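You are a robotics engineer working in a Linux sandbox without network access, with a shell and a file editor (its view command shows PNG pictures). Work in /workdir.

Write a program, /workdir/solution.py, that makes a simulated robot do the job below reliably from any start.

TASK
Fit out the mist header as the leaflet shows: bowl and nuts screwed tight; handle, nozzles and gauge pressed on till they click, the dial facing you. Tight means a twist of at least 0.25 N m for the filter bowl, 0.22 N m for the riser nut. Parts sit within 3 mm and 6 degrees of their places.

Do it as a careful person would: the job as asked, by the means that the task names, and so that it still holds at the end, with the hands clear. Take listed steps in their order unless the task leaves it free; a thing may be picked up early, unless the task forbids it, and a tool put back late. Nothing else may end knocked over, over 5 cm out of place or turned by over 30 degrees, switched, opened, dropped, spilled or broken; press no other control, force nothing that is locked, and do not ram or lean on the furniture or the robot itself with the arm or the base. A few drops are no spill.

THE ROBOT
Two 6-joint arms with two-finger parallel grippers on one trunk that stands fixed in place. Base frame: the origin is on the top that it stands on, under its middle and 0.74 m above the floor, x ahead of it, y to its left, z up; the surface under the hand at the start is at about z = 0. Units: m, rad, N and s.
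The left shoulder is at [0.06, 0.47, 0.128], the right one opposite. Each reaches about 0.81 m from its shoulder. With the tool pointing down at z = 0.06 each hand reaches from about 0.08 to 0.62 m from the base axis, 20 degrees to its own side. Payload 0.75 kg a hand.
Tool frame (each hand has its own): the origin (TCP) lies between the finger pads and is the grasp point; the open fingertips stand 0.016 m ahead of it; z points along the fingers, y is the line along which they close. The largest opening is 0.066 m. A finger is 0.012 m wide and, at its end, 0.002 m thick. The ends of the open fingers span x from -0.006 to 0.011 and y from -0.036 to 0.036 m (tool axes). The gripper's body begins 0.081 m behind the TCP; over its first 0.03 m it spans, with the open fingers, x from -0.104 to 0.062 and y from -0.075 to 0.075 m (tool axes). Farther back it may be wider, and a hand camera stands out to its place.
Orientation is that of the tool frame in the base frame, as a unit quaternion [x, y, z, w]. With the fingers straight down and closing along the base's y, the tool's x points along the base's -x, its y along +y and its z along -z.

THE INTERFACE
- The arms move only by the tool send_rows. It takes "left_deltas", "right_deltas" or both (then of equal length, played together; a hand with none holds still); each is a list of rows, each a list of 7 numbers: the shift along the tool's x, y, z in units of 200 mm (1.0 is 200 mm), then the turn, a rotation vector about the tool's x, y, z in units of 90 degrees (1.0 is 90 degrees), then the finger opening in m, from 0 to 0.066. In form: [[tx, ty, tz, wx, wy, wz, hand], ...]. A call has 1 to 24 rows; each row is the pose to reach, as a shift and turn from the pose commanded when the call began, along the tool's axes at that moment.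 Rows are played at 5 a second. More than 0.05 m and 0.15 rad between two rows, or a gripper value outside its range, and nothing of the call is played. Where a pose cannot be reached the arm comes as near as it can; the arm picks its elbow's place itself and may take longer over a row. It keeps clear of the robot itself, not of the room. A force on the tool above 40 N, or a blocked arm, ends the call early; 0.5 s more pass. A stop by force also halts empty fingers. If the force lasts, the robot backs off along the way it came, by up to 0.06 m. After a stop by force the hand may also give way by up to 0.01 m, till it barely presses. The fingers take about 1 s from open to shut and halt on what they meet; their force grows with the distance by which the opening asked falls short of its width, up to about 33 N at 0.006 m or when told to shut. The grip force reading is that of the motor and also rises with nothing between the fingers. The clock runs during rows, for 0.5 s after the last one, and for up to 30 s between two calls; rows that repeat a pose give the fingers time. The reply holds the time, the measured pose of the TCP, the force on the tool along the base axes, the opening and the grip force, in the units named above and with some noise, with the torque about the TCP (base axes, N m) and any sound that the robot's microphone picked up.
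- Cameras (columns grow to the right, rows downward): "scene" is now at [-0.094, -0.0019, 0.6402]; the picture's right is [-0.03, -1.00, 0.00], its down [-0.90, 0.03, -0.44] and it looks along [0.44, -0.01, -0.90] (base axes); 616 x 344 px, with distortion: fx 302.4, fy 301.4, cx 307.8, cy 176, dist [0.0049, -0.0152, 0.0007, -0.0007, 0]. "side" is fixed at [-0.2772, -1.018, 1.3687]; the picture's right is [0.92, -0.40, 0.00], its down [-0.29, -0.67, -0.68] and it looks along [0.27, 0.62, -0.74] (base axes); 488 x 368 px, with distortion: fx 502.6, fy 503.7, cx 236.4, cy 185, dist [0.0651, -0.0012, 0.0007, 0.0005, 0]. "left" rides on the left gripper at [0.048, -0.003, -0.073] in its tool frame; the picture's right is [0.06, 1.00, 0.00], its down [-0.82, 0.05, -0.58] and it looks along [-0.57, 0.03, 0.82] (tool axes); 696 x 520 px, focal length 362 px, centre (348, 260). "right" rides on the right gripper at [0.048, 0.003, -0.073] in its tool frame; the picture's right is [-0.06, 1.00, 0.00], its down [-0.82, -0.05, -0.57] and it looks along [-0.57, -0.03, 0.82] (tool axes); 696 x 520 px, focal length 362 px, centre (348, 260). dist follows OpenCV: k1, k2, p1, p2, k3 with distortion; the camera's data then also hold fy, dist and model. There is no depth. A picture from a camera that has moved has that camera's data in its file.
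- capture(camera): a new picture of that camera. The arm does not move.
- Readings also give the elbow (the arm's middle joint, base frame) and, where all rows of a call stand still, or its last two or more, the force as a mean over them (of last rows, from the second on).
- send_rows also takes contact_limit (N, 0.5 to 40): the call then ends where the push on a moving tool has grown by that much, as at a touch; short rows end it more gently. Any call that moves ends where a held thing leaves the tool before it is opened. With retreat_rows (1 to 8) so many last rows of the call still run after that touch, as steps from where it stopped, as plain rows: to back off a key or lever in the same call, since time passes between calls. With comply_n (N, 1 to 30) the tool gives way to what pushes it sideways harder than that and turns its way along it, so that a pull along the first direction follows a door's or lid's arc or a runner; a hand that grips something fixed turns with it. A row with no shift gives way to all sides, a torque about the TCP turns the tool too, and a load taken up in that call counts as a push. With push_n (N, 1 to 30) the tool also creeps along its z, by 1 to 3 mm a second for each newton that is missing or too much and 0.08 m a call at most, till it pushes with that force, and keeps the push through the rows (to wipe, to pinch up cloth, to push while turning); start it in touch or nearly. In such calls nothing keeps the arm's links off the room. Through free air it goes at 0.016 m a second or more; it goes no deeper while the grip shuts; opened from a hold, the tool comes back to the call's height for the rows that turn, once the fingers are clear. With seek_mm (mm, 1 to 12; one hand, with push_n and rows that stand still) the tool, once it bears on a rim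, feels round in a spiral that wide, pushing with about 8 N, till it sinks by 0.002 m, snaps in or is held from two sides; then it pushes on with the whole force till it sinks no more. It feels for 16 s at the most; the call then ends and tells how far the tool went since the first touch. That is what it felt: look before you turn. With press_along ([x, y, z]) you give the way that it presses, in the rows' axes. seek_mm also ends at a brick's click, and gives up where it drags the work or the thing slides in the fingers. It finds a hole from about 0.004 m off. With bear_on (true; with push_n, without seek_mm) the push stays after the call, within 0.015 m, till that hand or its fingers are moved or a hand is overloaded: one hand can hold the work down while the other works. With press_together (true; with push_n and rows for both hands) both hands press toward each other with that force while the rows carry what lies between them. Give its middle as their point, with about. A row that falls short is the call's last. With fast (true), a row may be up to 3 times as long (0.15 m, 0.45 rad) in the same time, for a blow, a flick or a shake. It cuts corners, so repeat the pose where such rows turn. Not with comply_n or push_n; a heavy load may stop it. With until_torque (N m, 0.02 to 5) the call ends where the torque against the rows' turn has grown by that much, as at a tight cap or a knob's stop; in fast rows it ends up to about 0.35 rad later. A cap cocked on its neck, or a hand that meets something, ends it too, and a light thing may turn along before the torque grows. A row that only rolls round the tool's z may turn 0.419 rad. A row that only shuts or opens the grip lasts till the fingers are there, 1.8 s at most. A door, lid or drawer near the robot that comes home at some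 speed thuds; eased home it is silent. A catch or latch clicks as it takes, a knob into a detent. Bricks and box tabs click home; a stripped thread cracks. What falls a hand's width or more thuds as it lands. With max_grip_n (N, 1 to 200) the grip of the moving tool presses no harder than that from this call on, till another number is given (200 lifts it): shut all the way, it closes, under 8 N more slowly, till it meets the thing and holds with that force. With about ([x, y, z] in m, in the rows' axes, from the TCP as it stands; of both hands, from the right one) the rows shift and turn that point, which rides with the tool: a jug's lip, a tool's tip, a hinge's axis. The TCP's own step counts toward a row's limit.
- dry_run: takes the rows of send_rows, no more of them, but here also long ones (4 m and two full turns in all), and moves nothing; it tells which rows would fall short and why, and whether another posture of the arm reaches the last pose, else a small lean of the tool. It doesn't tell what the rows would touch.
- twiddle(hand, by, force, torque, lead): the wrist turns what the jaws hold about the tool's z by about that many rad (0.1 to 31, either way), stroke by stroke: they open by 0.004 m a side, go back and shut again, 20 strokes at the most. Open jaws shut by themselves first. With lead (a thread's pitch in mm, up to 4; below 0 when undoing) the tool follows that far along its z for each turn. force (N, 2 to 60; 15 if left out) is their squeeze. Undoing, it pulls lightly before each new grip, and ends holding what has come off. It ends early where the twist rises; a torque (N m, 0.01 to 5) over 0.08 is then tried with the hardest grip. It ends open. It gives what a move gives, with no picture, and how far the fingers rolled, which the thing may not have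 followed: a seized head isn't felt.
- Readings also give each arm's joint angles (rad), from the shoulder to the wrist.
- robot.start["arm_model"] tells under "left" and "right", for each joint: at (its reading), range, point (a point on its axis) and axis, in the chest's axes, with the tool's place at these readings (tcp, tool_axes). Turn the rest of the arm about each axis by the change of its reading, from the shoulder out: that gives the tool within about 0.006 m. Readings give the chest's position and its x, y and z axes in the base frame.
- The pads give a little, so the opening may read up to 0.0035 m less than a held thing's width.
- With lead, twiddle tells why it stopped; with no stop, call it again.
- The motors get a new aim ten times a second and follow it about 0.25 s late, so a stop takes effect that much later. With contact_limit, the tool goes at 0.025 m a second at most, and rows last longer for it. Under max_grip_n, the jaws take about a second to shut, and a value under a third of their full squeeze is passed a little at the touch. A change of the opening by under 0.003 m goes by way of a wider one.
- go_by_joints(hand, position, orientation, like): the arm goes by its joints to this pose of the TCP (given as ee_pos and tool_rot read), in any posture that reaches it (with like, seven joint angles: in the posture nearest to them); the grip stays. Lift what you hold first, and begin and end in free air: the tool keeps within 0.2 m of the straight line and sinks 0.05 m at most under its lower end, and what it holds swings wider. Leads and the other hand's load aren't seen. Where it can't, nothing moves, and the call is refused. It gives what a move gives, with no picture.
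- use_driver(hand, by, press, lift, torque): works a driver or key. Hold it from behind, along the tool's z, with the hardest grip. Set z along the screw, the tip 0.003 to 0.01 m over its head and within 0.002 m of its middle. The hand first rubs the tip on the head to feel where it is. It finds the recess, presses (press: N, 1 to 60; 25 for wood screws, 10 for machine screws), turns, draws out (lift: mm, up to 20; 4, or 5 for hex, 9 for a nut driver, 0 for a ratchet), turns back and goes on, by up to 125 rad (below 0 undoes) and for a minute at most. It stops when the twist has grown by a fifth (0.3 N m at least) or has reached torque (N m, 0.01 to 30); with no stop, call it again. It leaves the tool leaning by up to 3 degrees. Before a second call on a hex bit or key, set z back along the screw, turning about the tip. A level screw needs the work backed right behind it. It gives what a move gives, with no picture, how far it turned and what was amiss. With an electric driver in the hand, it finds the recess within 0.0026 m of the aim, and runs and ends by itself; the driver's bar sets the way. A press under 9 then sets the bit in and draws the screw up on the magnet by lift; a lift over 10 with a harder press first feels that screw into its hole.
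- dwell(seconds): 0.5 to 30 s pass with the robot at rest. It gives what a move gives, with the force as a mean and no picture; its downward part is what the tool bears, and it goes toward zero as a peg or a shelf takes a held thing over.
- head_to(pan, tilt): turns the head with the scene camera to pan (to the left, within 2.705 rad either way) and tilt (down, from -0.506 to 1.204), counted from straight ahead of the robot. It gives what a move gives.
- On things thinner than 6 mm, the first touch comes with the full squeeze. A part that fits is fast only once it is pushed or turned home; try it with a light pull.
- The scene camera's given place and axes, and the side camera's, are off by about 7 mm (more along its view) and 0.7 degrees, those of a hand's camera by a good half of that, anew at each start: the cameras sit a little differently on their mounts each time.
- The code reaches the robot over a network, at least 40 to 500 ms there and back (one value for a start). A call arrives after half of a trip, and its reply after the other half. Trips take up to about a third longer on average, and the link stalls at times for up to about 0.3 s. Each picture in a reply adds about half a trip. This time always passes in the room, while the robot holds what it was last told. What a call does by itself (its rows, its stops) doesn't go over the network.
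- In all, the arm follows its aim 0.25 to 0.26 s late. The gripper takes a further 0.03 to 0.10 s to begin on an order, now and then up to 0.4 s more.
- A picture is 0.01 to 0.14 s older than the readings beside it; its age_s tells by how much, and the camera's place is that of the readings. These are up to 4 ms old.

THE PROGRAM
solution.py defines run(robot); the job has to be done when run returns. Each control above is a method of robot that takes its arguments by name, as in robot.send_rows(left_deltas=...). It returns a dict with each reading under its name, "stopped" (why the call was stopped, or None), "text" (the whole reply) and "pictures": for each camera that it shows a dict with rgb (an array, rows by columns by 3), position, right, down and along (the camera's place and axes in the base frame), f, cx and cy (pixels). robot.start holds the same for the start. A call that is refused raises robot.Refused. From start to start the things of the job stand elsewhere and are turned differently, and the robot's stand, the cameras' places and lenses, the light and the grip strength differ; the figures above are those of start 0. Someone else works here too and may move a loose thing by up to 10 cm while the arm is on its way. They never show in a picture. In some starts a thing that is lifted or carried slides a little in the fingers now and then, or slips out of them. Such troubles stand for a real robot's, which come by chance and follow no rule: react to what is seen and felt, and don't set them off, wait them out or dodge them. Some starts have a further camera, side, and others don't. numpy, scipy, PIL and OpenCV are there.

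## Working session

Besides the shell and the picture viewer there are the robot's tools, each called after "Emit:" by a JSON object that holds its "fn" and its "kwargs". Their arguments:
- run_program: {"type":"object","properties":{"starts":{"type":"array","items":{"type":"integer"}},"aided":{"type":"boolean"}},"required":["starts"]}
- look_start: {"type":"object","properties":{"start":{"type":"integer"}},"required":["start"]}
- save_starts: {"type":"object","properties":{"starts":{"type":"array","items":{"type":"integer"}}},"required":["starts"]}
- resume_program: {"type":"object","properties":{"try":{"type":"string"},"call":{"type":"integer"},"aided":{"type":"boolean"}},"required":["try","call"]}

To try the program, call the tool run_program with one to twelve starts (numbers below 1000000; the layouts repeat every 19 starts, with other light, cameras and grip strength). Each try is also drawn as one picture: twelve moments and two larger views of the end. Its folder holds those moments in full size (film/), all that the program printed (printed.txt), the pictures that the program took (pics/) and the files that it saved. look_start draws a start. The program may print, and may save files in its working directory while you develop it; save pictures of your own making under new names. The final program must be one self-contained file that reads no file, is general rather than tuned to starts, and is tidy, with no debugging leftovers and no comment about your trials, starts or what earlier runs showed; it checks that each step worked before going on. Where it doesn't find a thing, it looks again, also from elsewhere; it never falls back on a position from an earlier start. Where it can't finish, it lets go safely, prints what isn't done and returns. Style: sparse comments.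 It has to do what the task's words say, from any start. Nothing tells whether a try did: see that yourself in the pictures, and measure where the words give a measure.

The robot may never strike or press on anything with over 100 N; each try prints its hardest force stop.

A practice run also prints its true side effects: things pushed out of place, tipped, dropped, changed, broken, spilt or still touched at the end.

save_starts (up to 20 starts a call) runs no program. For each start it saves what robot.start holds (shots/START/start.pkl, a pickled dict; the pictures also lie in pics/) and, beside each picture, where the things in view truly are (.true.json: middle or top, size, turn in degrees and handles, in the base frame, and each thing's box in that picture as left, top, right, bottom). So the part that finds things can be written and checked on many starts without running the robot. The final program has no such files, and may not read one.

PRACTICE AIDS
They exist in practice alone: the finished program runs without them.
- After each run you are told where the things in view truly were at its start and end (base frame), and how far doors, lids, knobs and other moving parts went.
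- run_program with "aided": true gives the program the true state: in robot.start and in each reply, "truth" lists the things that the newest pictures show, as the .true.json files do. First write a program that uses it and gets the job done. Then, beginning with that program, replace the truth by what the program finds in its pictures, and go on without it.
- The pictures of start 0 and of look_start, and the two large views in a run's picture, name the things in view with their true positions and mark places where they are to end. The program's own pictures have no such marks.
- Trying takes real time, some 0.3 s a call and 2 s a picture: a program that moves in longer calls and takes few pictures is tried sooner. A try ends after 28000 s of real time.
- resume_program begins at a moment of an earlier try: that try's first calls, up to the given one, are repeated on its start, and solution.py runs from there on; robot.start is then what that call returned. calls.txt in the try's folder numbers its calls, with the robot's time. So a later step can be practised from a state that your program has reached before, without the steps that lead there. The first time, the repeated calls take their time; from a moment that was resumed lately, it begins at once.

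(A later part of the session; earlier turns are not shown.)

```bash
cd /workdir && ls && wc -l src/*.py && cat src/a_geom.py src/b_shape.py src/c_parts.py
```

```text
Hs.pkl
__pycache__
ba0.pkl
ba0.py
body.py
build.py
bundle.py
calfing.py
calfing2.py
calhdr.py
calhdr2.py
calparts.py
dev.py
exp1.py
fake.py
fing.pkl
fr.py
hdr.pkl
hdrviews.pkl
hdrviews.py
kin.pkl
kin1.py
kin2.py
kin3.py
lag.py
lag2.py
lag3.py
lag4.py
mont.py
partviews.pkl
partviews.py
pics
plan0.py
plot.py
proto.py
rec.py
runs
shots
sol.py
solution.py
src
src_old
start0
truth.py
view
viz.py
   79 src/a_geom.py
  161 src/b_shape.py
   76 src/c_parts.py
  138 src/d_view.py
   65 src/e_fit.py
   95 src/f_kin.py
   53 src/g_fingers.py
   41 src/h_find.py
  182 src/i_arm.py
   93 src/j_plan.py
  983 total
"""Fits out the mist header: seal, screen, bowl, risers, nuts, nozzles, handle and gauge."""
import cv2
import numpy as np
from scipy.spatial.transform import Rotation

MM = 1e-3
DEG = np.pi / 180
X, Y, Z = np.eye(3)


# ---------------------------------------------------------------- geometry

def pose(at=(0, 0, 0), turn=(0, 0, 0)):
    """A 4 x 4 pose from a place and a rotation matrix or rotation vector."""
    turn = np.asarray(turn, float)
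    out = np.eye(4)
    out[:3, :3] = turn if turn.ndim == 2 else cv2.Rodrigues(turn)[0]
    out[:3, 3] = at
    return out


def inverse(frame):
    return pose(-frame[:3, :3].T @ frame[:3, 3], frame[:3, :3].T)


def carry(frame, points):
    return np.asarray(points, float) @ frame[:3, :3].T + frame[:3, 3]


def rotvec(frame):
    return Rotation.from_matrix(frame[:3, :3]).as_rotvec()


def unit(v):
    v = np.asarray(v, float)
    return v / np.maximum(np.linalg.norm(v, axis=-1, keepdims=True), 1e-12)


def norm(v):
    return np.linalg.norm(v, axis=-1)


def wrap(angle, period=2 * np.pi):
    return (angle + period / 2) % period - period / 2


def yaw_of(frame):
    return np.arctan2(frame[1, 0], frame[0, 0])


def upright(at, yaw=0.0):
    return pose(at, (0, 0, yaw))


def moved(frame, shift):
    return pose(frame[:3, 3] + shift, frame[:3, :3])


def twist(shift, turn, about):
    """The motion that turns about a point and then shifts."""
    out = pose(turn=turn)
    out[:3, 3] = about - out[:3, :3] @ about + shift
    return out


def nudged(frame, step):
    return twist(step[:3], step[3:], frame[:3, 3]) @ frame


def gap(a, b):
    """The shift and turn from pose a to pose b, along the base axes."""
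    return np.r_[b[:3, 3] - a[:3, 3], rotvec(b @ inverse(a))]


def between(a, b, share):
    step = rotvec(inverse(a) @ b) * share
    return pose(a[:3, 3] + share * (b[:3, 3] - a[:3, 3]), a[:3, :3] @ pose(turn=step)[:3, :3])


# ---------------------------------------------------------------- shapes

# Typical colours, in a light that shows the bench as "wood". No edge beside "any" is used.
COLOURS = {
    "wood": (158, 118, 78), "white": (195, 188, 180), "bore": (70, 66, 62),
    "black": (45, 43, 44), "hole": (15, 14, 13), "grey": (100, 100, 104),
    "slate": (68, 66, 68), "brass": (160, 118, 45), "screw": (62, 52, 42),
    "green": (62, 135, 55), "leaf": (45, 105, 42), "red": (165, 50, 50), "wine": (125, 38, 36),
    "orange": (200, 95, 48), "blue": (55, 90, 165), "mesh": (105, 102, 100),
    "glass": (150, 138, 118), "steel": (140, 138, 136), "any": (0, 0, 0),
}
PAINT = {name: i for i, name in enumerate(COLOURS)}
PALETTE = np.array(list(COLOURS.values()), np.float32)
ALONG_X = np.array([[0, 0, 1], [1, 0, 0], [0, 1, 0]], float)
ALONG_Y = np.array([[0, 1, 0], [0, 0, 1], [1, 0, 0]], float)


class Shape:
    """A set of cylinders and boxes; each has a frame, half sizes, and paints for side and ends."""

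    def __init__(self, frames=(), halves=(), boxy=(), paints=()):
        self.frames = np.array(frames, float).reshape(-1, 4, 4)
        self.halves = np.array(halves, float).reshape(-1, 3)
        self.boxy = np.array(boxy, bool)
        self.paints = np.array(paints, int).reshape(-1, 2)

    def __len__(self):
        return len(self.boxy)

    def __add__(self, other):
        return Shape(*(np.concatenate(pair) for pair in zip(self.fields(), other.fields())))

    def fields(self):
        return self.frames, self.halves, self.boxy, self.paints

    def at(self, frame):
        return Shape(frame @ self.frames, self.halves, self.boxy, self.paints)

    def blank(self):
        return Shape(self.frames, self.halves, self.boxy, np.full_like(self.paints, PAINT["any"]))

    def cast(self, origin, rays, shrink=0.0):
        """How far each ray goes till it hits, the paint there, and which solid that is."""
        turn = self.frames[:, :3, :3]
        o = np.einsum("nij,ni->nj", turn, origin - self.frames[:, :3, 3])[:, None]
        d = rays @ turn + 1e-12
        half = np.maximum(self.halves - shrink, 1e-6)[:, None]
        middle, reach = -o / d, np.abs(half / d)
        enter, leave = middle - reach, middle + reach
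        a = d[..., 0] ** 2 + d[..., 1] ** 2
        b = d[..., 0] * o[..., 0] + d[..., 1] * o[..., 1]
        root = b * b - a * (o[..., 0] ** 2 + o[..., 1] ** 2 - half[..., 0] ** 2)
        chord = np.where(root > 0, np.sqrt(np.abs(root)) / a, -1.0)
        boxy = self.boxy[:, None]
        side_in = np.where(boxy, np.maximum(enter[..., 0], enter[..., 1]), -b / a - chord)
        side_out = np.where(boxy, np.minimum(leave[..., 0], leave[..., 1]), -b / a + chord)
        first = np.maximum(side_in, enter[..., 2])
        first[(first > np.minimum(side_out, leave[..., 2])) | (first < 0)] = np.inf
        solid, ray = first.argmin(0), np.arange(len(rays))
        depth = first[solid, ray]
        paint = self.paints[solid, (enter[solid, ray, 2] > side_in[solid, ray]).astype(int)]
        return depth, np.where(np.isfinite(depth), paint, PAINT["wood"]), solid

    def edges(self, eye, step):
        """Points on all rims, corners and outlines as seen from eye, their tangents and solids."""
        points, tangents, solids = [], [], []
        for i, (frame, half, boxy, paints) in enumerate(zip(*self.fields())):
            if (paints == PAINT["any"]).all():
                continue
            p, t = box_edges(half, step) if boxy else cylinder_edges(
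                half, carry(inverse(frame), eye), step)
            points.append(carry(frame, p))
            tangents.append(t @ frame[:3, :3].T)
            solids.append(np.full(len(p), i))
        return np.concatenate(points), np.concatenate(tangents), np.concatenate(solids)

    def cloud(self, step):
        """Points all over the surfaces, about step apart."""
        points = [np.zeros((0, 3))]
        for frame, half, boxy, _ in zip(*self.fields()):
            runs = [np.linspace(-1, 1, int(2 * h / step) + (2 if boxy or i == 2 else 3)) for i, h in enumerate(half)]
            grid = np.stack(np.meshgrid(*runs), -1).reshape(-1, 3)
            grid = grid[np.abs(grid).max(1) == 1]
            if not boxy:
                grid[:, :2] = unit(grid[:, :2]) * np.abs(grid[:, :2]).max(1, keepdims=True)
            points.append(carry(frame, grid * half))
        return np.concatenate(points)

    def distances(self, points):
        """The distance from each solid to each point, below zero inside."""
        local = np.abs((points[None] - self.frames[:, None, :3, 3]) @ self.frames[:, :3, :3])
        out = local - self.halves[:, None]
        rounded = ~self.boxy
        out[rounded, :, 0] = norm(local[rounded, :, :2]) - self.halves[rounded, :1]
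        out[rounded, :, 1] = -1.0
        return norm(np.maximum(out, 0)) + np.minimum(out.max(-1), 0)


def spread(half, step):
    count = max(int(2 * half / step), 1) if half > 0.4 * step else 0
    return (np.arange(count) + 0.5) / max(count, 1) * 2 * half - half


def box_edges(half, step):
    points, tangents = [], []
    for axis in np.eye(3):
        u, v = np.roll(axis, 1), np.roll(axis, 2)
        run = spread(half @ axis, step)[:, None] * axis
        for corner in (u + v, u - v, v - u, -u - v):
            points.append(run + corner * half)
            tangents.append(np.tile(axis, (len(run), 1)))
    return np.concatenate(points), np.concatenate(tangents)


def cylinder_edges(half, eye, step):
    radius, _, height = half
    angle = np.linspace(0, 2 * np.pi, max(int(2 * np.pi * radius / step), 8), endpoint=False)
    ring = np.stack([np.cos(angle), np.sin(angle), 0 * angle], 1)
    ends = (height, -height) if height > 0.2 * MM else (height,)
    points = [ring * radius + end * Z for end in ends]
    tangents = [np.cross(Z, ring)] * len(ends)
    if norm(eye[:2]) > 1.02 * radius:
        run = spread(height, step)[:, None] * Z
        for side in (-1, 1):
            a = np.arctan2(eye[1], eye[0]) + side * np.arccos(radius / norm(eye[:2]))
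            points.append(run + radius * np.array([np.cos(a), np.sin(a), 0]))
            tangents.append(np.tile(Z, (len(run), 1)))
    return np.concatenate(points), np.concatenate(tangents)


def solid(middle, turn, half, boxy, side, ends):
    return Shape([pose(np.array(middle) * MM, turn)], [np.array(half) * MM], [boxy],
                 [(PAINT[side], PAINT[ends or side])])


def post(radius, z0, z1, side, ends=None, x=0, y=0):
    """An upright cylinder; sizes in mm, as in the helpers below."""
    return solid((x, y, (z0 + z1) / 2), np.eye(3), (radius, radius, (z1 - z0) / 2), False, side, ends)


def disc(radius, z, paint, x=0, y=0):
    return post(radius, z - 0.05, z + 0.05, paint, x=x, y=y)


def pipe(radius, x0, x1, z, side, ends=None):
    return solid(((x0 + x1) / 2, 0, z), ALONG_X, (radius, radius, (x1 - x0) / 2), False, side, ends)


def drum(radius, y0, y1, z, side, ends=None):
    return solid((0, (y0 + y1) / 2, z), ALONG_Y, (radius, radius, (y1 - y0) / 2), False, side, ends)


def block(low, high, side, ends=None):
    low, high = np.array(low, float), np.array(high, float)
    return solid((low + high) / 2, np.eye(3), (high - low) / 2, True, side, ends)


def joined(shapes):
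    return sum(shapes, Shape())


# ---------------------------------------------------------------- the header and its parts

# The header's frame: origin on the bench under its middle, x along the pipe, y away from the robot.
VALVE_X, FILTER_X, GAUGE_X, STUB_XS, PIPE_Z = -190, -105, -25, (50, 120, 190), 42


def header_shape():
    solids = [
        block((-245, -45, 0), (245, 45, 18), "wood"), pipe(13.75, -222, 219, PIPE_Z, "white"),
        pipe(16.15, -247.5, -222, PIPE_Z, "brass"), pipe(16.65, 216.8, 237.8, PIPE_Z, "white"),
        pipe(19.2, VALVE_X - 25.2, VALVE_X + 25.2, PIPE_Z, "white"),
        post(12.75, PIPE_Z, 66.4, "white", x=VALVE_X),
        block((VALVE_X - 4, -2.8, 66.4), (VALVE_X + 4, 2.8, 78.5), "brass"),
        post(26.6, 18, 40, "any", x=FILTER_X), post(27.65, 40, 63.7, "black", x=FILTER_X),
        post(20.2, 63.7, 79.4, "black", x=FILTER_X), post(19.75, 63.7, 81.4, "black", x=FILTER_X),
        disc(13.4, 81.4, "hole", x=FILTER_X), post(10.8, PIPE_Z, 75.5, "brass", x=GAUGE_X)]
    solids += [pipe(16.7, x - 20.1, x + 20.1, PIPE_Z, "white") for x in (GAUGE_X, *STUB_XS)]
    for x in STUB_XS:
        solids += [post(12.1, PIPE_Z, 76.3, "white", x=x), post(11.45, PIPE_Z, 79.55, "white", x=x),
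                   disc(6.4, 79.55, "bore", x=x)]
    for x in (-149, 12, 155):
        solids += [pipe(15.2, x - 5.8, x + 5.8, PIPE_Z, "grey"),
                   block((x - 5.1, -25.4, 18), (x + 5.1, 25.4, 29.4), "slate")]
    solids += [disc(3.95, 18.3, "screw", x, y) for x in (-232.1, 232.1) for y in (-32.1, 32.1)]
    return joined(solids)


HEADER = header_shape()



class Kind:
    """A kind of part. Its frame has the origin under its foot and z up, as it is fitted.

    The fingers take it width wide at the height grip, with the point that lies ahead of the TCP.
    On the header its foot first meets something at the height mouth and ends at seat. All in mm.
    """

    def __init__(self, name, solids, width, grip, ahead, mouth, seat, way, period=0.0):
        self.name, self.shape, self.way, self.period = name, joined(solids), way, period
        self.width, self.grip, self.ahead, self.mouth, self.seat = np.array(
            [width, grip, ahead, mouth, seat]) * MM
        self.cloud = self.shape.cloud(12 * MM)
        self.height, self.radius = self.cloud[:, 2].max(), norm(self.cloud[:, :2]).max()


SEAL = Kind("seal", [post(27.07, 1.2, 3.7, "orange"), disc(21, 3.7, "wood")],
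            width=54, grip=2.5, ahead=13.5, mouth=81.4, seat=63.7, way="lay")
SCREEN = Kind("screen", [post(12.6, 0, 7.9, "blue"), post(11.43, 7.9, 68.5, "mesh"),
                         post(12.6, 68.5, 76.65, "blue"), disc(9.3, 76.65, "hole")],
              width=25, grip=66, ahead=5, mouth=81.4, seat=67, way="lay")
BOWL = Kind("bowl", [post(26.5, 0, 23.6, "black"), post(24.56, 23.6, 74.5, "glass"),
                     post(21.6, 74.5, 83.1, "glass")],
            width=49, grip=50, ahead=5, mouth=144, seat=68, way="screw")
RISER = Kind("riser", [post(5.5, 0, 14, "black"), post(11.1, 14, 16.9, "black"),
                       post(5.92, 16.9, 84.1, "black"), post(4.38, 84.1, 91.5, "black"),
                       post(3.2, 91.5, 94.6, "black")],
             width=12, grip=65, ahead=5, mouth=79.55, seat=65.5, way="lay")
NUT = Kind("nut", [post(17.3, 0.3, 18.6, "slate", "grey"), disc(6.45, 18.6, "hole")],
           width=35, grip=11.5, ahead=8, mouth=160, seat=67.5, way="screw")
NOZZLE = Kind("nozzle", [post(9.4, 0, 18.1, "leaf", "green"), post(1.6, 18.1, 29.2, "leaf"),
                         post(8.37, 29.2, 32, "leaf", "green")],
              width=19, grip=12, ahead=8, mouth=160, seat=149.5, way="press")
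HANDLE = Kind("handle", [block((-29.7, -6.41, 1.26), (29.7, 6.41, 19), "red")],
              width=13, grip=13, ahead=10, mouth=78.5, seat=66.5, way="press", period=np.pi)
GAUGE = Kind("gauge", [drum(25.14, -7.3, 11.3, 54.6, "black"), drum(25.27, -13.2, -7.3, 54.6, "steel"),
                       drum(22.85, -13.3, -13.2, 54.6, "white"), post(5.1, 0, 15.8, "brass"),
                       post(8.5, 15.8, 24, "brass"), post(5, 24, 54, "brass")],
             width=24.5, grip=59, ahead=6, mouth=75.5, seat=60, way="press", period=2 * np.pi)

# The leaflet's steps, in order: a part and where along the pipe it goes.
STEPS = ([(kind, FILTER_X) for kind in (SEAL, SCREEN, BOWL)]
         + [(kind, x) for kind in (RISER, NUT, NOZZLE) for x in STUB_XS]
         + [(HANDLE, VALVE_X), (GAUGE, GAUGE_X)])
```

```bash
cd /workdir && cat src/d_view.py src/e_fit.py src/f_kin.py
```

```text
# ---------------------------------------------------------------- pictures

# Brightness counts for less than hue, since shading changes it.
TONES = np.array([[0.35, 0.35, 0.35], [1.0, 0.0, -1.0], [-0.7, 1.4, -0.7]], np.float32)


class View:
    """A picture without distortion, its colours scaled to the bench, and its camera's pose."""

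    def __init__(self, picture):
        rgb, self.f = picture["rgb"], float(picture["f"])
        self.centre = np.array([picture["cx"], picture["cy"]], float) - 0.5
        if picture.get("dist") is not None:
            lens = [np.array([[self.f, 0, self.centre[0]], [0, fy, self.centre[1]], [0, 0, 1]])
                    for fy in (picture.get("fy", self.f), self.f)]
            rgb = cv2.undistort(rgb, lens[0], np.array(picture["dist"], float), None, lens[1])
        axes = np.array([picture[k] for k in ("right", "down", "along")], float).T
        self.camera = pose(picture["position"], Rotation.from_matrix(axes).as_matrix())
        self.rgb = rgb.astype(np.float32) * self.gain(rgb)
        self.tones = self.rgb @ TONES.T
        self.free = np.ones(rgb.shape[:2], bool)
        self.blurs = {}

    @staticmethod
    def gain(rgb):
        r, g, b = (cv2.blur(rgb, (5, 5))[::4, ::4].reshape(-1, 3).astype(np.float32) + 1).T
        woody = (r > 60) & (r > 1.15 * g) & (r < 1.7 * g) & (g > 1.15 * b) & (g < 2.1 * b)
        if woody.mean() < 0.03:
            return np.ones(3, np.float32)
        return PALETTE[PAINT["wood"]] / np.median([r[woody], g[woody], b[woody]], axis=1)

    @property
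    def eye(self):
        return self.camera[:3, 3]

    def project(self, points):
        local = carry(inverse(self.camera), points)
        return self.centre + self.f * local[..., :2] / np.maximum(local[..., 2:], 1e-3)

    def rays(self, pixels):
        flat = (np.asarray(pixels, float) - self.centre) / self.f
        return unit(np.concatenate([flat, np.ones_like(flat[..., :1])], -1)) @ self.camera[:3, :3].T

    def on_level(self, pixels, z):
        rays = self.rays(pixels)
        return self.eye + rays * (z - self.eye[2]) / np.minimum(rays[..., 2:], -0.02)

    def shows(self, pixels, border=3):
        rows, columns = self.free.shape
        u, v = np.round(np.moveaxis(np.clip(pixels, -9, 9999), -1, 0)).astype(int)
        inside = (u >= border) & (u < columns - border) & (v >= border) & (v < rows - border)
        return inside & self.free[np.clip(v, 0, rows - 1), np.clip(u, 0, columns - 1)]

    def sample(self, pixels, blur):
        if blur not in self.blurs:
            self.blurs[blur] = cv2.GaussianBlur(self.tones, (0, 0), blur)
        pixels = pixels.astype(np.float32)
        return cv2.remap(self.blurs[blur], pixels[..., 0], pixels[..., 1], cv2.INTER_LINEAR,
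                         borderMode=cv2.BORDER_REPLICATE)


class Outline:
    """Points on the edges that a shape should show, with the change of colour across each."""

    def __init__(self, points, tangents, change):
        self.points, self.tangents, self.change = points, tangents, change

    def __len__(self):
        return len(self.points)

    def at(self, frame):
        return Outline(carry(frame, self.points), self.tangents @ frame[:3, :3].T, self.change)

    def only(self, keep):
        return Outline(self.points[keep], self.tangents[keep], self.change[keep])

    def flat(self, view):
        pixels = view.project(self.points)
        along = unit(view.project(self.points + 1e-4 * self.tangents) - pixels)
        return pixels, along[:, ::-1] * (1, -1)


def outline(view, shape, around=Shape(), spacing=4.0):
    """The visible edges of shape, among the things around it."""
    step = spacing * norm(shape.frames[:, :3, 3] - view.eye).min() / view.f
    points, tangents, solids = shape.edges(view.eye, step)
    line = Outline(points, tangents, np.zeros((len(points), 3)))
    keep = view.shows(view.project(points))
    line, solids, world = line.only(keep), solids[keep], shape + around
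    if len(line):
        away = line.points - view.eye
        keep = world.cast(view.eye, unit(away), 0.1 * MM)[0] > norm(away) - 0.3 * MM
        line, solids = line.only(keep), solids[keep]
    if len(line):
        pixels, normals = line.flat(view)
        hits = [world.cast(view.eye, view.rays(pixels + normals * k)) for k in (-2, -0.3, 0.3, 2)]
        far_a, a, b, far_b = (hit[1] for hit in hits)
        line.change = (PALETTE[b] - PALETTE[a]) @ TONES.T
        keep = (a == far_a) & (b == far_b) & (a != PAINT["any"]) & (b != PAINT["any"])
        keep &= (norm(line.change) > 15) & ((hits[1][2] == solids) | (hits[2][2] == solids))
        line = line.only(keep)
    return line


def find_edges(view, line, reach):
    """Across each point: how far off the best edge of the right kind lies, and how clear it is."""
    pixels, normals = line.flat(view)
    offsets = np.arange(-reach - 1.5, reach + 1.6, 0.5)
    spots = pixels[:, None] + normals[:, None] * offsets[:, None]
    along = normals[:, None, ::-1] * (1, -1)
    colour = sum(view.sample(spots + k * along, 0.7) for k in (-1.2, 0, 1.2)) / 3
    slope = (colour[:, 4:] - colour[:, :-4]) / 2
    size = norm(line.change)[:, None]
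    rise = np.einsum("nkc,nc->nk", slope, line.change / size)
    fitting = np.clip(rise / (norm(slope) + 1e-3), 0, 1) ** 2
    strength = np.minimum(rise / (0.2 * size), 1.0) * fitting
    offsets = offsets[2:-2]
    peak = np.zeros(rise.shape, bool)
    peak[:, 1:-1] = (rise[:, 1:-1] >= rise[:, :-2]) & (rise[:, 1:-1] > rise[:, 2:])
    worth = np.where(peak, strength * np.exp(-0.5 * (offsets / reach) ** 2), 0)
    worth[~view.shows(spots[:, 2:-2], 1)] = 0
    best, n = np.clip(worth.argmax(1), 1, len(offsets) - 2), np.arange(len(line))
    before, top, after = (rise[n, best + k] for k in (-1, 0, 1))
    fine = np.clip(0.5 * (before - after) / np.minimum(before - 2 * top + after, -1e-6), -1, 1)
    clear = np.where(worth[n, best] > 0.1, strength[n, best], 0)
    return offsets[best] + 0.5 * fine, clear


def slopes(view, line, about):
    """How each edge point moves across its edge, per shift and per turn about a point."""
    _, normals = line.flat(view)
    local = carry(inverse(view.camera), line.points)
    depth = local[:, 2:]
    push = np.hstack([normals, -(normals * local[:, :2]).sum(1, keepdims=True) / depth])
    push = (view.f * push / depth) @ view.camera[:3, :3].T
    return np.hstack([push, np.cross(line.points - about, push)])


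def slide(view, line, reach):
    """The shift in the picture, up to reach pixels, that lays the outline best on edges."""
    step = 2.0 if reach > 12 else 1.0
    line = line.only(slice(None, None, len(line) // 250 + 1))
    pixels, normals = line.flat(view)
    run = np.arange(-reach, reach + 0.1, step)
    shifts = np.stack(np.meshgrid(run, run), -1).reshape(-1, 2)
    spots = pixels[:, None] + shifts
    across = 1.2 * step * normals[:, None]
    change = view.sample(spots + across, 0.7 * step) - view.sample(spots - across, 0.7 * step)
    size = norm(line.change)[:, None]
    rise = np.einsum("nkc,nc->nk", change, line.change / size)
    worth = np.clip(rise / (0.5 * size), 0, 1) * (rise / (norm(change) + 1e-3)) ** 4
    worth = np.where(view.shows(spots), worth, 0.2).mean(0)
    worth *= 1 - 0.15 * (norm(shifts) / reach) ** 2
    return shifts[worth.argmax()]


class Fit:
    """A pose fitted to a picture; share is the part of the outline that lies on edges."""

    def __init__(self, frame, share=0.0, count=0, weight=None):
        self.frame, self.share, self.count, self.weight = frame, share, count, weight

    def good(self, share=0.55, count=25):
        return self.share >= share and self.count >= count


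def doubt(frame, shift, turn):
    """The weight of a guess that is good to so many mm and degrees along a frame's axes."""
    axes = np.kron(np.eye(2), frame[:3, :3])
    sigma = np.r_[np.ones(3) * shift * MM, np.ones(3) * turn * DEG]
    return axes @ np.diag(sigma ** -2) @ axes.T


def fit(view, trace, guess, weight, about=None, search=0, reaches=(6, 4, 2.5, 2)):
    """Moves a pose till the outline trace(pose) lies on the picture's edges.

    The guess holds it back with weight, as a shift and a turn about the point about.
    """
    about = guess[:3, 3] if about is None else about
    pivot = carry(inverse(guess), about)
    frame, seen = guess, np.zeros((6, 6))
    for reach in (None,) * bool(search) + tuple(reaches):
        line = trace(frame)
        if len(line) < 8:
            return Fit(guess)
        if reach is None:
            offset = line.flat(view)[1] @ slide(view, line, search)
            clear, scale = np.ones(len(line)), 1e3
        else:
            (offset, clear), scale = find_edges(view, line, reach), 0.25 * reach + 0.2
        at = carry(frame, pivot)
        slope, step = slopes(view, line, at), np.zeros(6)
        strain = np.r_[at - about, rotvec(frame @ inverse(guess))]
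        for soft in (3, 2, 1.5, 1, 1):
            trust = clear / (1 + ((offset - slope @ step) / (soft * scale)) ** 2) ** 2
            trust = trust / (max(scale, 1.0) if reach else 4.0) ** 2
            seen = slope.T @ (slope * trust[:, None])
            step = np.linalg.solve(seen + weight, slope.T @ (trust * offset) - weight @ strain)
        frame = twist(step[:3], step[3:], at) @ frame
    on_edge = (np.abs(offset - slope @ step) < 1.2) & (clear > 0.25)
    return Fit(frame, on_edge.mean(), int(on_edge.sum()), seen)


# ---------------------------------------------------------------- kinematics

class Chain:
    """One arm: waist, shoulder, elbow and a wrist whose axes meet. At zero it points straight up."""

    def __init__(self, model, chest):
        self.used = [i for i, axis in enumerate(model["axis"]) if norm(axis) > 0.5]
        points, axes, at, limits = (np.array(model[k])[self.used] for k in ("point", "axis", "at", "range"))
        upper, fore, hand = points[2] - points[1], points[4] - points[2], model["tcp"] - points[4]
        lean = np.arctan2(upper @ np.cross(axes[1], Z), upper[2]) - at[1]
        self.signs = np.sign([axes[0] @ Z, 1, 1, axes[3] @ fore, 1, axes[5] @ hand])
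        self.zero = np.array([0, lean, -lean, 0, 0, 0])
        self.limits = np.sort(limits.T * self.signs + self.zero, axis=0)
        self.shoulder = points[1] + chest
        self.upper, self.fore, self.hand = norm(upper), norm(fore), norm(hand)

    def from_reading(self, angles):
        return np.array(angles)[self.used] * self.signs + self.zero

    def to_reading(self, joints):
        angles = np.zeros(7)
        angles[self.used] = (joints - self.zero) * self.signs
        return angles.tolist()

    def jacobian(self, joints):
        """The tool's pose, and how it shifts and turns with each joint."""
        frame, points, axes = pose(self.shoulder), [], []
        lengths = (0, self.upper, self.fore, 0, self.hand, 0)
        for axis, angle, length in zip((Z, Y, Y, Z, Y, Z), joints, lengths):
            points.append(frame[:3, 3])
            axes.append(frame[:3, :3] @ axis)
            frame = frame @ pose(turn=axis * angle) @ pose(Z * length)
        return frame, np.vstack([np.cross(axes, frame[:3, 3] - points).T, np.transpose(axes)])

    def forward(self, joints):
        return self.jacobian(joints)[0]

    def wrist(self, tool):
        return tool[:3, 3] - self.hand * tool[:3, 2] - self.shoulder

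    def solve(self, tool, spare=0.0):
        """The joint angles for a pose; None unless all lie spare rad within their limits."""
        x, y, z = wrist = self.wrist(tool)
        cosine = (wrist @ wrist - self.upper ** 2 - self.fore ** 2) / (2 * self.upper * self.fore)
        if abs(cosine) > np.cos(0.06 + 1.5 * spare):
            return None
        waist, elbow = np.arctan2(y, x), np.arccos(cosine)
        shoulder = np.arctan2(np.hypot(x, y), z) - np.arctan2(
            self.fore * np.sin(elbow), self.upper + self.fore * cosine)
        turn = (inverse(pose(turn=Z * waist) @ pose(turn=Y * (shoulder + elbow))) @ tool)[:3, :3]
        joints = np.array([waist, shoulder, elbow, np.arctan2(turn[1, 2], turn[0, 2]),
                           np.arccos(np.clip(turn[2, 2], -1, 1)), np.arctan2(turn[2, 1], -turn[2, 0])])
        inside = (joints > self.limits[0] + spare) & (joints < self.limits[1] - spare)
        return joints if inside.all() else None


class Misreading:
    """How far the tool truly lies from its reading, learnt from pictures of the header.

    The unknowns are offsets of the joints, of the arm's foot and of the tool. What they
    leave unexplained in the latest picture is added near that posture.
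    """

    def __init__(self, chain):
        self.chain = chain
        sigma = np.r_[np.array([1.0, 0.5, 0.7, 2.5, 2.5, 2.5]) * DEG, 10 * MM, 10 * MM, 4 * MM,
                      np.full(3, 1.5 * MM), np.full(2, 0.4 * DEG)]
        self.offsets, self.spread = np.zeros(len(sigma)), np.diag(sigma ** 2)
        self.rest = np.linalg.inv(doubt(np.eye(4), 0.9, 0.25))
        self.latest, self.left_over = np.zeros(6), np.zeros(6)

    def terms(self, joints):
        tool, jacobian = self.chain.jacobian(joints)
        axes = np.kron(np.eye(2), tool[:3, :3])
        return np.hstack([jacobian, np.eye(6)[:, :3], axes[:, :5]])

    def error(self, joints):
        near = np.exp(-(norm(joints - self.latest) / 0.8) ** 4)
        return self.terms(joints) @ self.offsets + near * self.left_over

    def weight(self, joints):
        terms = self.terms(joints)
        return np.linalg.inv(terms @ self.spread @ terms.T + 2 * self.rest)

    def learn(self, joints, error, weight):
        terms = self.terms(joints)
        noise = self.rest + np.linalg.inv(weight + doubt(np.eye(4), 100, 30))
        if norm(joints - self.latest) < 0.15:
            noise = 10 * noise
        gain = self.spread @ terms.T @ np.linalg.inv(terms @ self.spread @ terms.T + noise)
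        self.offsets = self.offsets + gain @ (error - terms @ self.offsets)
        self.spread = self.spread - gain @ terms @ self.spread
        self.latest, self.left_over = joints, error - terms @ self.offsets
```

```bash
cd /workdir && cat src/g_fingers.py src/h_find.py src/i_arm.py
```

```text
# ---------------------------------------------------------------- the fingers in the hand camera

# Corners of one finger's outline in mm, in tool axes; y counts from its pad.
TIP_NEAR, TIP_FAR = np.array([8.92, 0.18, 16.68]), np.array([-1.13, -0.14, 15.91])
BACK_NEAR, BACK_FAR = np.array([14.74, 15.57, -15.0]), np.array([-19.93, 5.12, -35.0])
FINGER = np.array([TIP_NEAR, (18.4, 25.2, -35), (18.4, 70, -35), (10, 70, -65),
                   (-27.3, 7.2, -55.4), TIP_FAR])


def finger_points(points, opening, side):
    return (points * MM + Y * opening / 2) * (1, side, 1)


def finger_outline(opening):
    points, tangents = [], []
    for side in (1, -1):
        for a, b, run in ((BACK_NEAR, TIP_NEAR, np.linspace(0, 0.95, 40)),
                          (TIP_NEAR, TIP_FAR, np.linspace(0.15, 0.85, 8)),
                          (TIP_FAR, BACK_FAR, np.linspace(0.04, 1, 40))):
            points.append(finger_points(a + run[:, None] * (b - a), opening, side))
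            tangents.append(np.tile(unit(b - a) * (side, 1, side), (len(run), 1)))
    change = (PALETTE[PAINT["black"]] - PALETTE[PAINT["wood"]]) @ TONES.T
    points = np.vstack(points)
    return Outline(points, np.vstack(tangents), np.tile(change, (len(points), 1)))


def hide_fingers(view, tool, opening):
    mask = np.zeros(view.free.shape, np.uint8)
    for side in (1, -1):
        corners = view.project(carry(tool, finger_points(FINGER, opening, side)))
        cv2.fillPoly(mask, [np.round(corners).astype(np.int32)], 1)
    view.free = cv2.dilate(mask, np.ones((7, 7), np.uint8)) == 0


def camera_mount(hand):
    """Where the hand camera is meant to sit, in the tool frame."""
    sin, cos = np.sin(34.85 * DEG), np.cos(34.85 * DEG)
    axes = np.array([[0, 1, 0], [-cos, 0, -sin], [-sin, 0, cos]]).T
    return pose(turn=Z * (-3.43 if hand == "left" else 3.43) * DEG) @ pose((0.048, 0, -0.073), axes)


def gripper(opening):
    """The gripper as boxes in the tool frame: five for its body, then four for each finger."""
    boxes = [((-25, -78, -111), (30, 78, -81)), ((30, -12, -100), (66, 12, -73)),
             ((-106, -30, -160), (-45, 30, -105)), ((-30, -30, -230), (35, 30, -111)),
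             ((-60, -30, -160), (-30, 30, -111))]
    pad = opening / MM / 2
    for x0, x1, y0, y1, z0, z1 in ((-27, 33, 2, 32, -81, -40), (-18, 25, 1, 26, -40, -15),
                                   (-9, 16, 0, 15, -15, 2), (-4, 12, 0, 7, 2, 16)):
        boxes += [((x0, pad + y0, z0), (x1, pad + y1, z1)), ((x0, -pad - y1, z0), (x1, -pad - y0, z1))]
    return joined(block(low, high, "any") for low, high in boxes)


# ---------------------------------------------------------------- finding things

def classes(view, blur=0.8):
    """For each pixel, how well its colour goes with each kind of surface, from 0 to 1."""
    r, g, b = np.moveaxis(cv2.GaussianBlur(view.rgb, (0, 0), blur) + 4, -1, 0)

    def above(value, low, high):
        return np.clip((value - low) / (high - low), 0, 1)

    green, blue = above(g / r, 1.05, 1.3), above(b / r, 1.3, 1.7)
    reddish = above(r / g, 1.6, 1.85)
    plain = above(r / b, 1.6, 1.3) * (1 - green) * (1 - blue)
    return {"green": green, "blue": blue, "plain": plain,
            "red": reddish * above(g / b, 1.5, 1.25), "orange": reddish * above(g / b, 1.3, 1.55),
            "white": plain * above(g, 120, 150), "dark": above(r, 95, 70) * (1 - green),
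            "wood": above(r / b, 1.4, 1.7) * (1 - reddish) * above(r, 55, 80)}


def spot_header(view):
    """The header's rough pose: a white bar on wood, with the dark filter head near one end."""
    cell, low, count = 3 * MM, np.array([-0.15, -0.7]), (300, 466)
    grid = np.stack(np.meshgrid(*map(np.arange, count), indexing="ij"), -1) * cell + low
    pixels = view.project(np.dstack([grid, np.full(count, 50 * MM)])).astype(np.float32)
    kinds = classes(view)
    flat = {k: cv2.remap(kinds[k], pixels, None, cv2.INTER_LINEAR) for k in ("white", "dark", "wood")}
    run = np.arange(-90, 91) * cell
    u, v = np.meshgrid(run, run, indexing="ij")
    best = (-1.0, None)
    for yaw in np.arange(-125, -54, 2.5) * DEG:
        x, y = (u * np.cos(yaw) + v * np.sin(yaw)) / MM, (v * np.cos(yaw) - u * np.sin(yaw)) / MM
        head = np.hypot(x - FILTER_X, y)
        areas = {"white": (np.abs(x - 10) < 222) & (np.abs(y) < 9) & (head > 34), "dark": head < 20,
                 "wood": (np.abs(x) < 262) & (np.abs(y) < 45) & (head > 45) & ((np.abs(y) > 30) | (x > 248))}
        worth = sum(cv2.filter2D(flat[k], -1, (area / area.sum()).astype(np.float32),
                                 borderType=cv2.BORDER_CONSTANT) for k, area in areas.items())
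        at = np.unravel_index(worth.argmax(), count)
        if worth[at] > best[0]:
            best = (worth[at], upright(np.r_[grid[at], 0], yaw))
    return best[1]


# ---------------------------------------------------------------- moving an arm

OPEN = 0.066


class Arm:
    """Moves a hand to true poses.

    A joint stays put while its aim leads it by an amount between two edges, set by its sag
    and friction. So a joint that is to move is led by an edge, one that is to stay by the middle.
    """

    FRICTION = np.array([5.5, 10, 9, 3.5, 3.5, 5]) * 1e-3
    SLACK = np.array([1, 1, 1, 0.9, 0.9, 5]) * 1e-3

    def __init__(self, robot, hand):
        self.robot, self.hand = robot, hand
        self.chain = Chain(robot.start["arm_model"][hand], robot.start["chest position"])
        self.misreading = Misreading(self.chain)
        self.mount = camera_mount(hand)
        self.edges = np.array([0, -15, -8, 0, -2, 0]) * 1e-3 + np.outer((-1, 1), self.FRICTION)
        self.opening, self.held, self.load = OPEN, None, None
        self.read(robot.start)

    def read(self, reply):
        """Takes in a reply; the aim is then only a guess, unless the caller knows it."""
        joints = self.chain.from_reading(reply[self.hand + "_joint angles"])
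        tool, jacobian = self.chain.jacobian(joints)
        slope, miss = jacobian[:3], reply[self.hand + "_ee_pos"] - tool[:3, 3]
        self.joints = joints + slope.T @ np.linalg.solve(slope @ slope.T + 0.05 * np.eye(3), miss)
        self.gap, self.force = reply[self.hand + "_finger_gap"], np.array(reply[self.hand + "_force"])
        self.aim, self.sure = self.joints + self.edges.mean(0), False
        return reply

    def true_pose(self, joints):
        return nudged(self.chain.forward(joints), self.misreading.error(joints))

    @property
    def tool(self):
        return self.true_pose(self.joints)

    def solve(self, tool, spare=0.0, rounds=3):
        """The joint readings at which the tool truly has this pose, or None."""
        joints = self.chain.solve(pulled_in(self.chain, tool, 0.6), -1e-3)
        for _ in range(rounds):
            if joints is not None:
                joints = self.chain.solve(nudged(tool, -self.misreading.error(joints)), spare)
        return joints

    def aim_at(self, aim):
        """Sets the joints' aim outright; for short steps only."""
        tool = self.chain.forward(aim)
        reply = self.read(self.robot.go_by_joints(
            hand=self.hand, position=tool[:3, 3].tolist(),
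            orientation=Rotation.from_matrix(tool[:3, :3]).as_quat().tolist(),
            like=self.chain.to_reading(aim)))
        if not reply["stopped"]:
            self.aim, self.sure = aim, True
        return reply

    def free_up(self):
        if not self.sure:
            self.aim_at(self.aim)

    def send(self, aims, **options):
        start, sure = inverse(self.chain.forward(self.aim)), self.sure
        steps = [start @ self.chain.forward(aim) for aim in aims]
        rows = [[*(s[:3, 3] / 0.2).tolist(), *(rotvec(s) / (np.pi / 2)).tolist(), float(self.opening)]
                for s in steps]
        reply = self.read(self.robot.send_rows(**{self.hand + "_deltas": rows}, **options))
        if not reply["stopped"] and "push_n" not in options:
            self.aim, self.sure = aims[-1], sure
        return reply

    def lead(self, path):
        """The aims for a path of the joints, and each joint's last step."""
        aims, joints = [], self.joints
        for goal in path:
            step = np.where(np.abs(goal - joints) > self.SLACK, goal - joints, 0)
            joints = joints + step
            aims.append(joints + self.edges.mean(0) + np.sign(step) * np.diff(self.edges, axis=0)[0] / 2)
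        return aims, step

    def learn_edges(self, before, step):
        lead, way, went = self.aim - self.joints, np.sign(step), self.joints - before
        for j in np.flatnonzero(way):
            side = int(way[j] > 0)
            change = lead[j] - self.edges[side, j]
            if went[j] * way[j] < 0.5 * abs(step[j]) and change * way[j] < 0:
                continue
            self.edges[side, j] += change
            if np.abs(went).max() > 0.1:
                self.edges[1 - side, j] += change
            width = np.clip(self.edges[1, j] - self.edges[0, j], *(self.FRICTION[j] * np.array([1.2, 3.4])))
            self.edges[1 - side, j] = self.edges[side, j] - way[j] * width

    def play(self, path, learn=True, fine=False, **options):
        """Takes the joints along path; gives the last reply."""
        before, (aims, step) = self.joints, self.lead(path)
        if fine:
            reply = self.aim_at(aims[-1])
        else:
            for i in range(0, len(aims), 24):
                reply = self.send(aims[i:i + 24], **options)
                if reply["stopped"]:
                    break
        if learn and not reply["stopped"]:
            self.learn_edges(before, step)
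        return reply

    def straight(self, start, goal, step):
        """Joint angles along a line; None if some of it is out of reach."""
        miss = gap(start, goal)
        count = int(max(norm(miss[:3]) / step, norm(miss[3:]) / 0.08)) + 1
        path = [self.solve(between(start, goal, (i + 1) / count)) for i in range(count)]
        return None if any(joints is None for joints in path) else path

    def line(self, goal, step=12 * MM, **options):
        path = self.straight(self.tool, goal, step)
        if path is None:
            raise Trouble("out of reach")
        return self.play(path, **options)

    def settle(self, goal, within=0.35 * MM):
        for _ in range(6):
            miss = gap(self.tool, goal)
            if norm(miss[:3]) < within and norm(miss[3:]) < 20 * within:
                break
            self.line(goal)

    def inch(self, point, shift, fine=False, **options):
        """Shifts a point of the tool a little: by the wrist alone, and by the shoulder for height."""
        tool, jacobian = self.chain.jacobian(self.joints)
        slope = jacobian[:3] + np.cross(jacobian[3:].T, tool[:3, :3] @ point).T
        used, step = [3, 4, 1][:len(shift)], np.zeros(6)
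        step[used] = np.linalg.solve(slope[:len(shift), used], shift)
        return self.play([self.joints + step], fine=fine, **options)

    def fingers(self, opening, **options):
        self.opening = opening
        return self.send([self.aim], **options)

    def look(self):
        view = View(self.robot.capture(camera=self.hand)["pictures"][self.hand])
        view.camera = self.tool @ self.mount
        hide_fingers(view, self.tool, self.gap)
        return view

    def find_mount(self, picture):
        """Finds how the camera sits from the open fingers in its picture."""
        view = View(picture)
        view.camera = camera_mount(self.hand)
        found = fit(view, finger_outline(self.gap).at, np.eye(4), doubt(np.eye(4), 4, 0.4),
                    about=view.eye, search=36, reaches=(10, 6, 4, 2.5, 2))
        if found.good(0.5):
            self.mount = inverse(found.frame) @ view.camera
        return found.good(0.5)

    def find_self(self, view, header, around):
        """Corrects the tool's pose, and the view's, by where the header shows in the view."""
        tool = self.tool
        found = fit(view, lambda frame: outline(view, HEADER.at(frame), around(frame @ inverse(header))),
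                    header, self.misreading.weight(self.joints), about=tool[:3, 3],
                    search=50, reaches=(12, 8, 6, 4, 2.5, 2, 2))
        if found.good(0.6, 100):
            error = gap(self.chain.forward(self.joints), header @ inverse(found.frame) @ tool)
            self.misreading.learn(self.joints, error, found.weight)
            view.camera = self.tool @ self.mount
        return found.good(0.6, 100)


class Trouble(Exception):
    """A step went wrong."""


def pulled_in(chain, tool, reach):
    """The pose, shifted level toward the shoulder till the wrist is within reach of it."""
    wrist = chain.wrist(tool)
    excess = norm(wrist[:2]) - np.sqrt(max(reach ** 2 - wrist[2] ** 2, 0.02))
    return moved(tool, -max(excess, 0) * unit(wrist * (1, 1, 0)))
```

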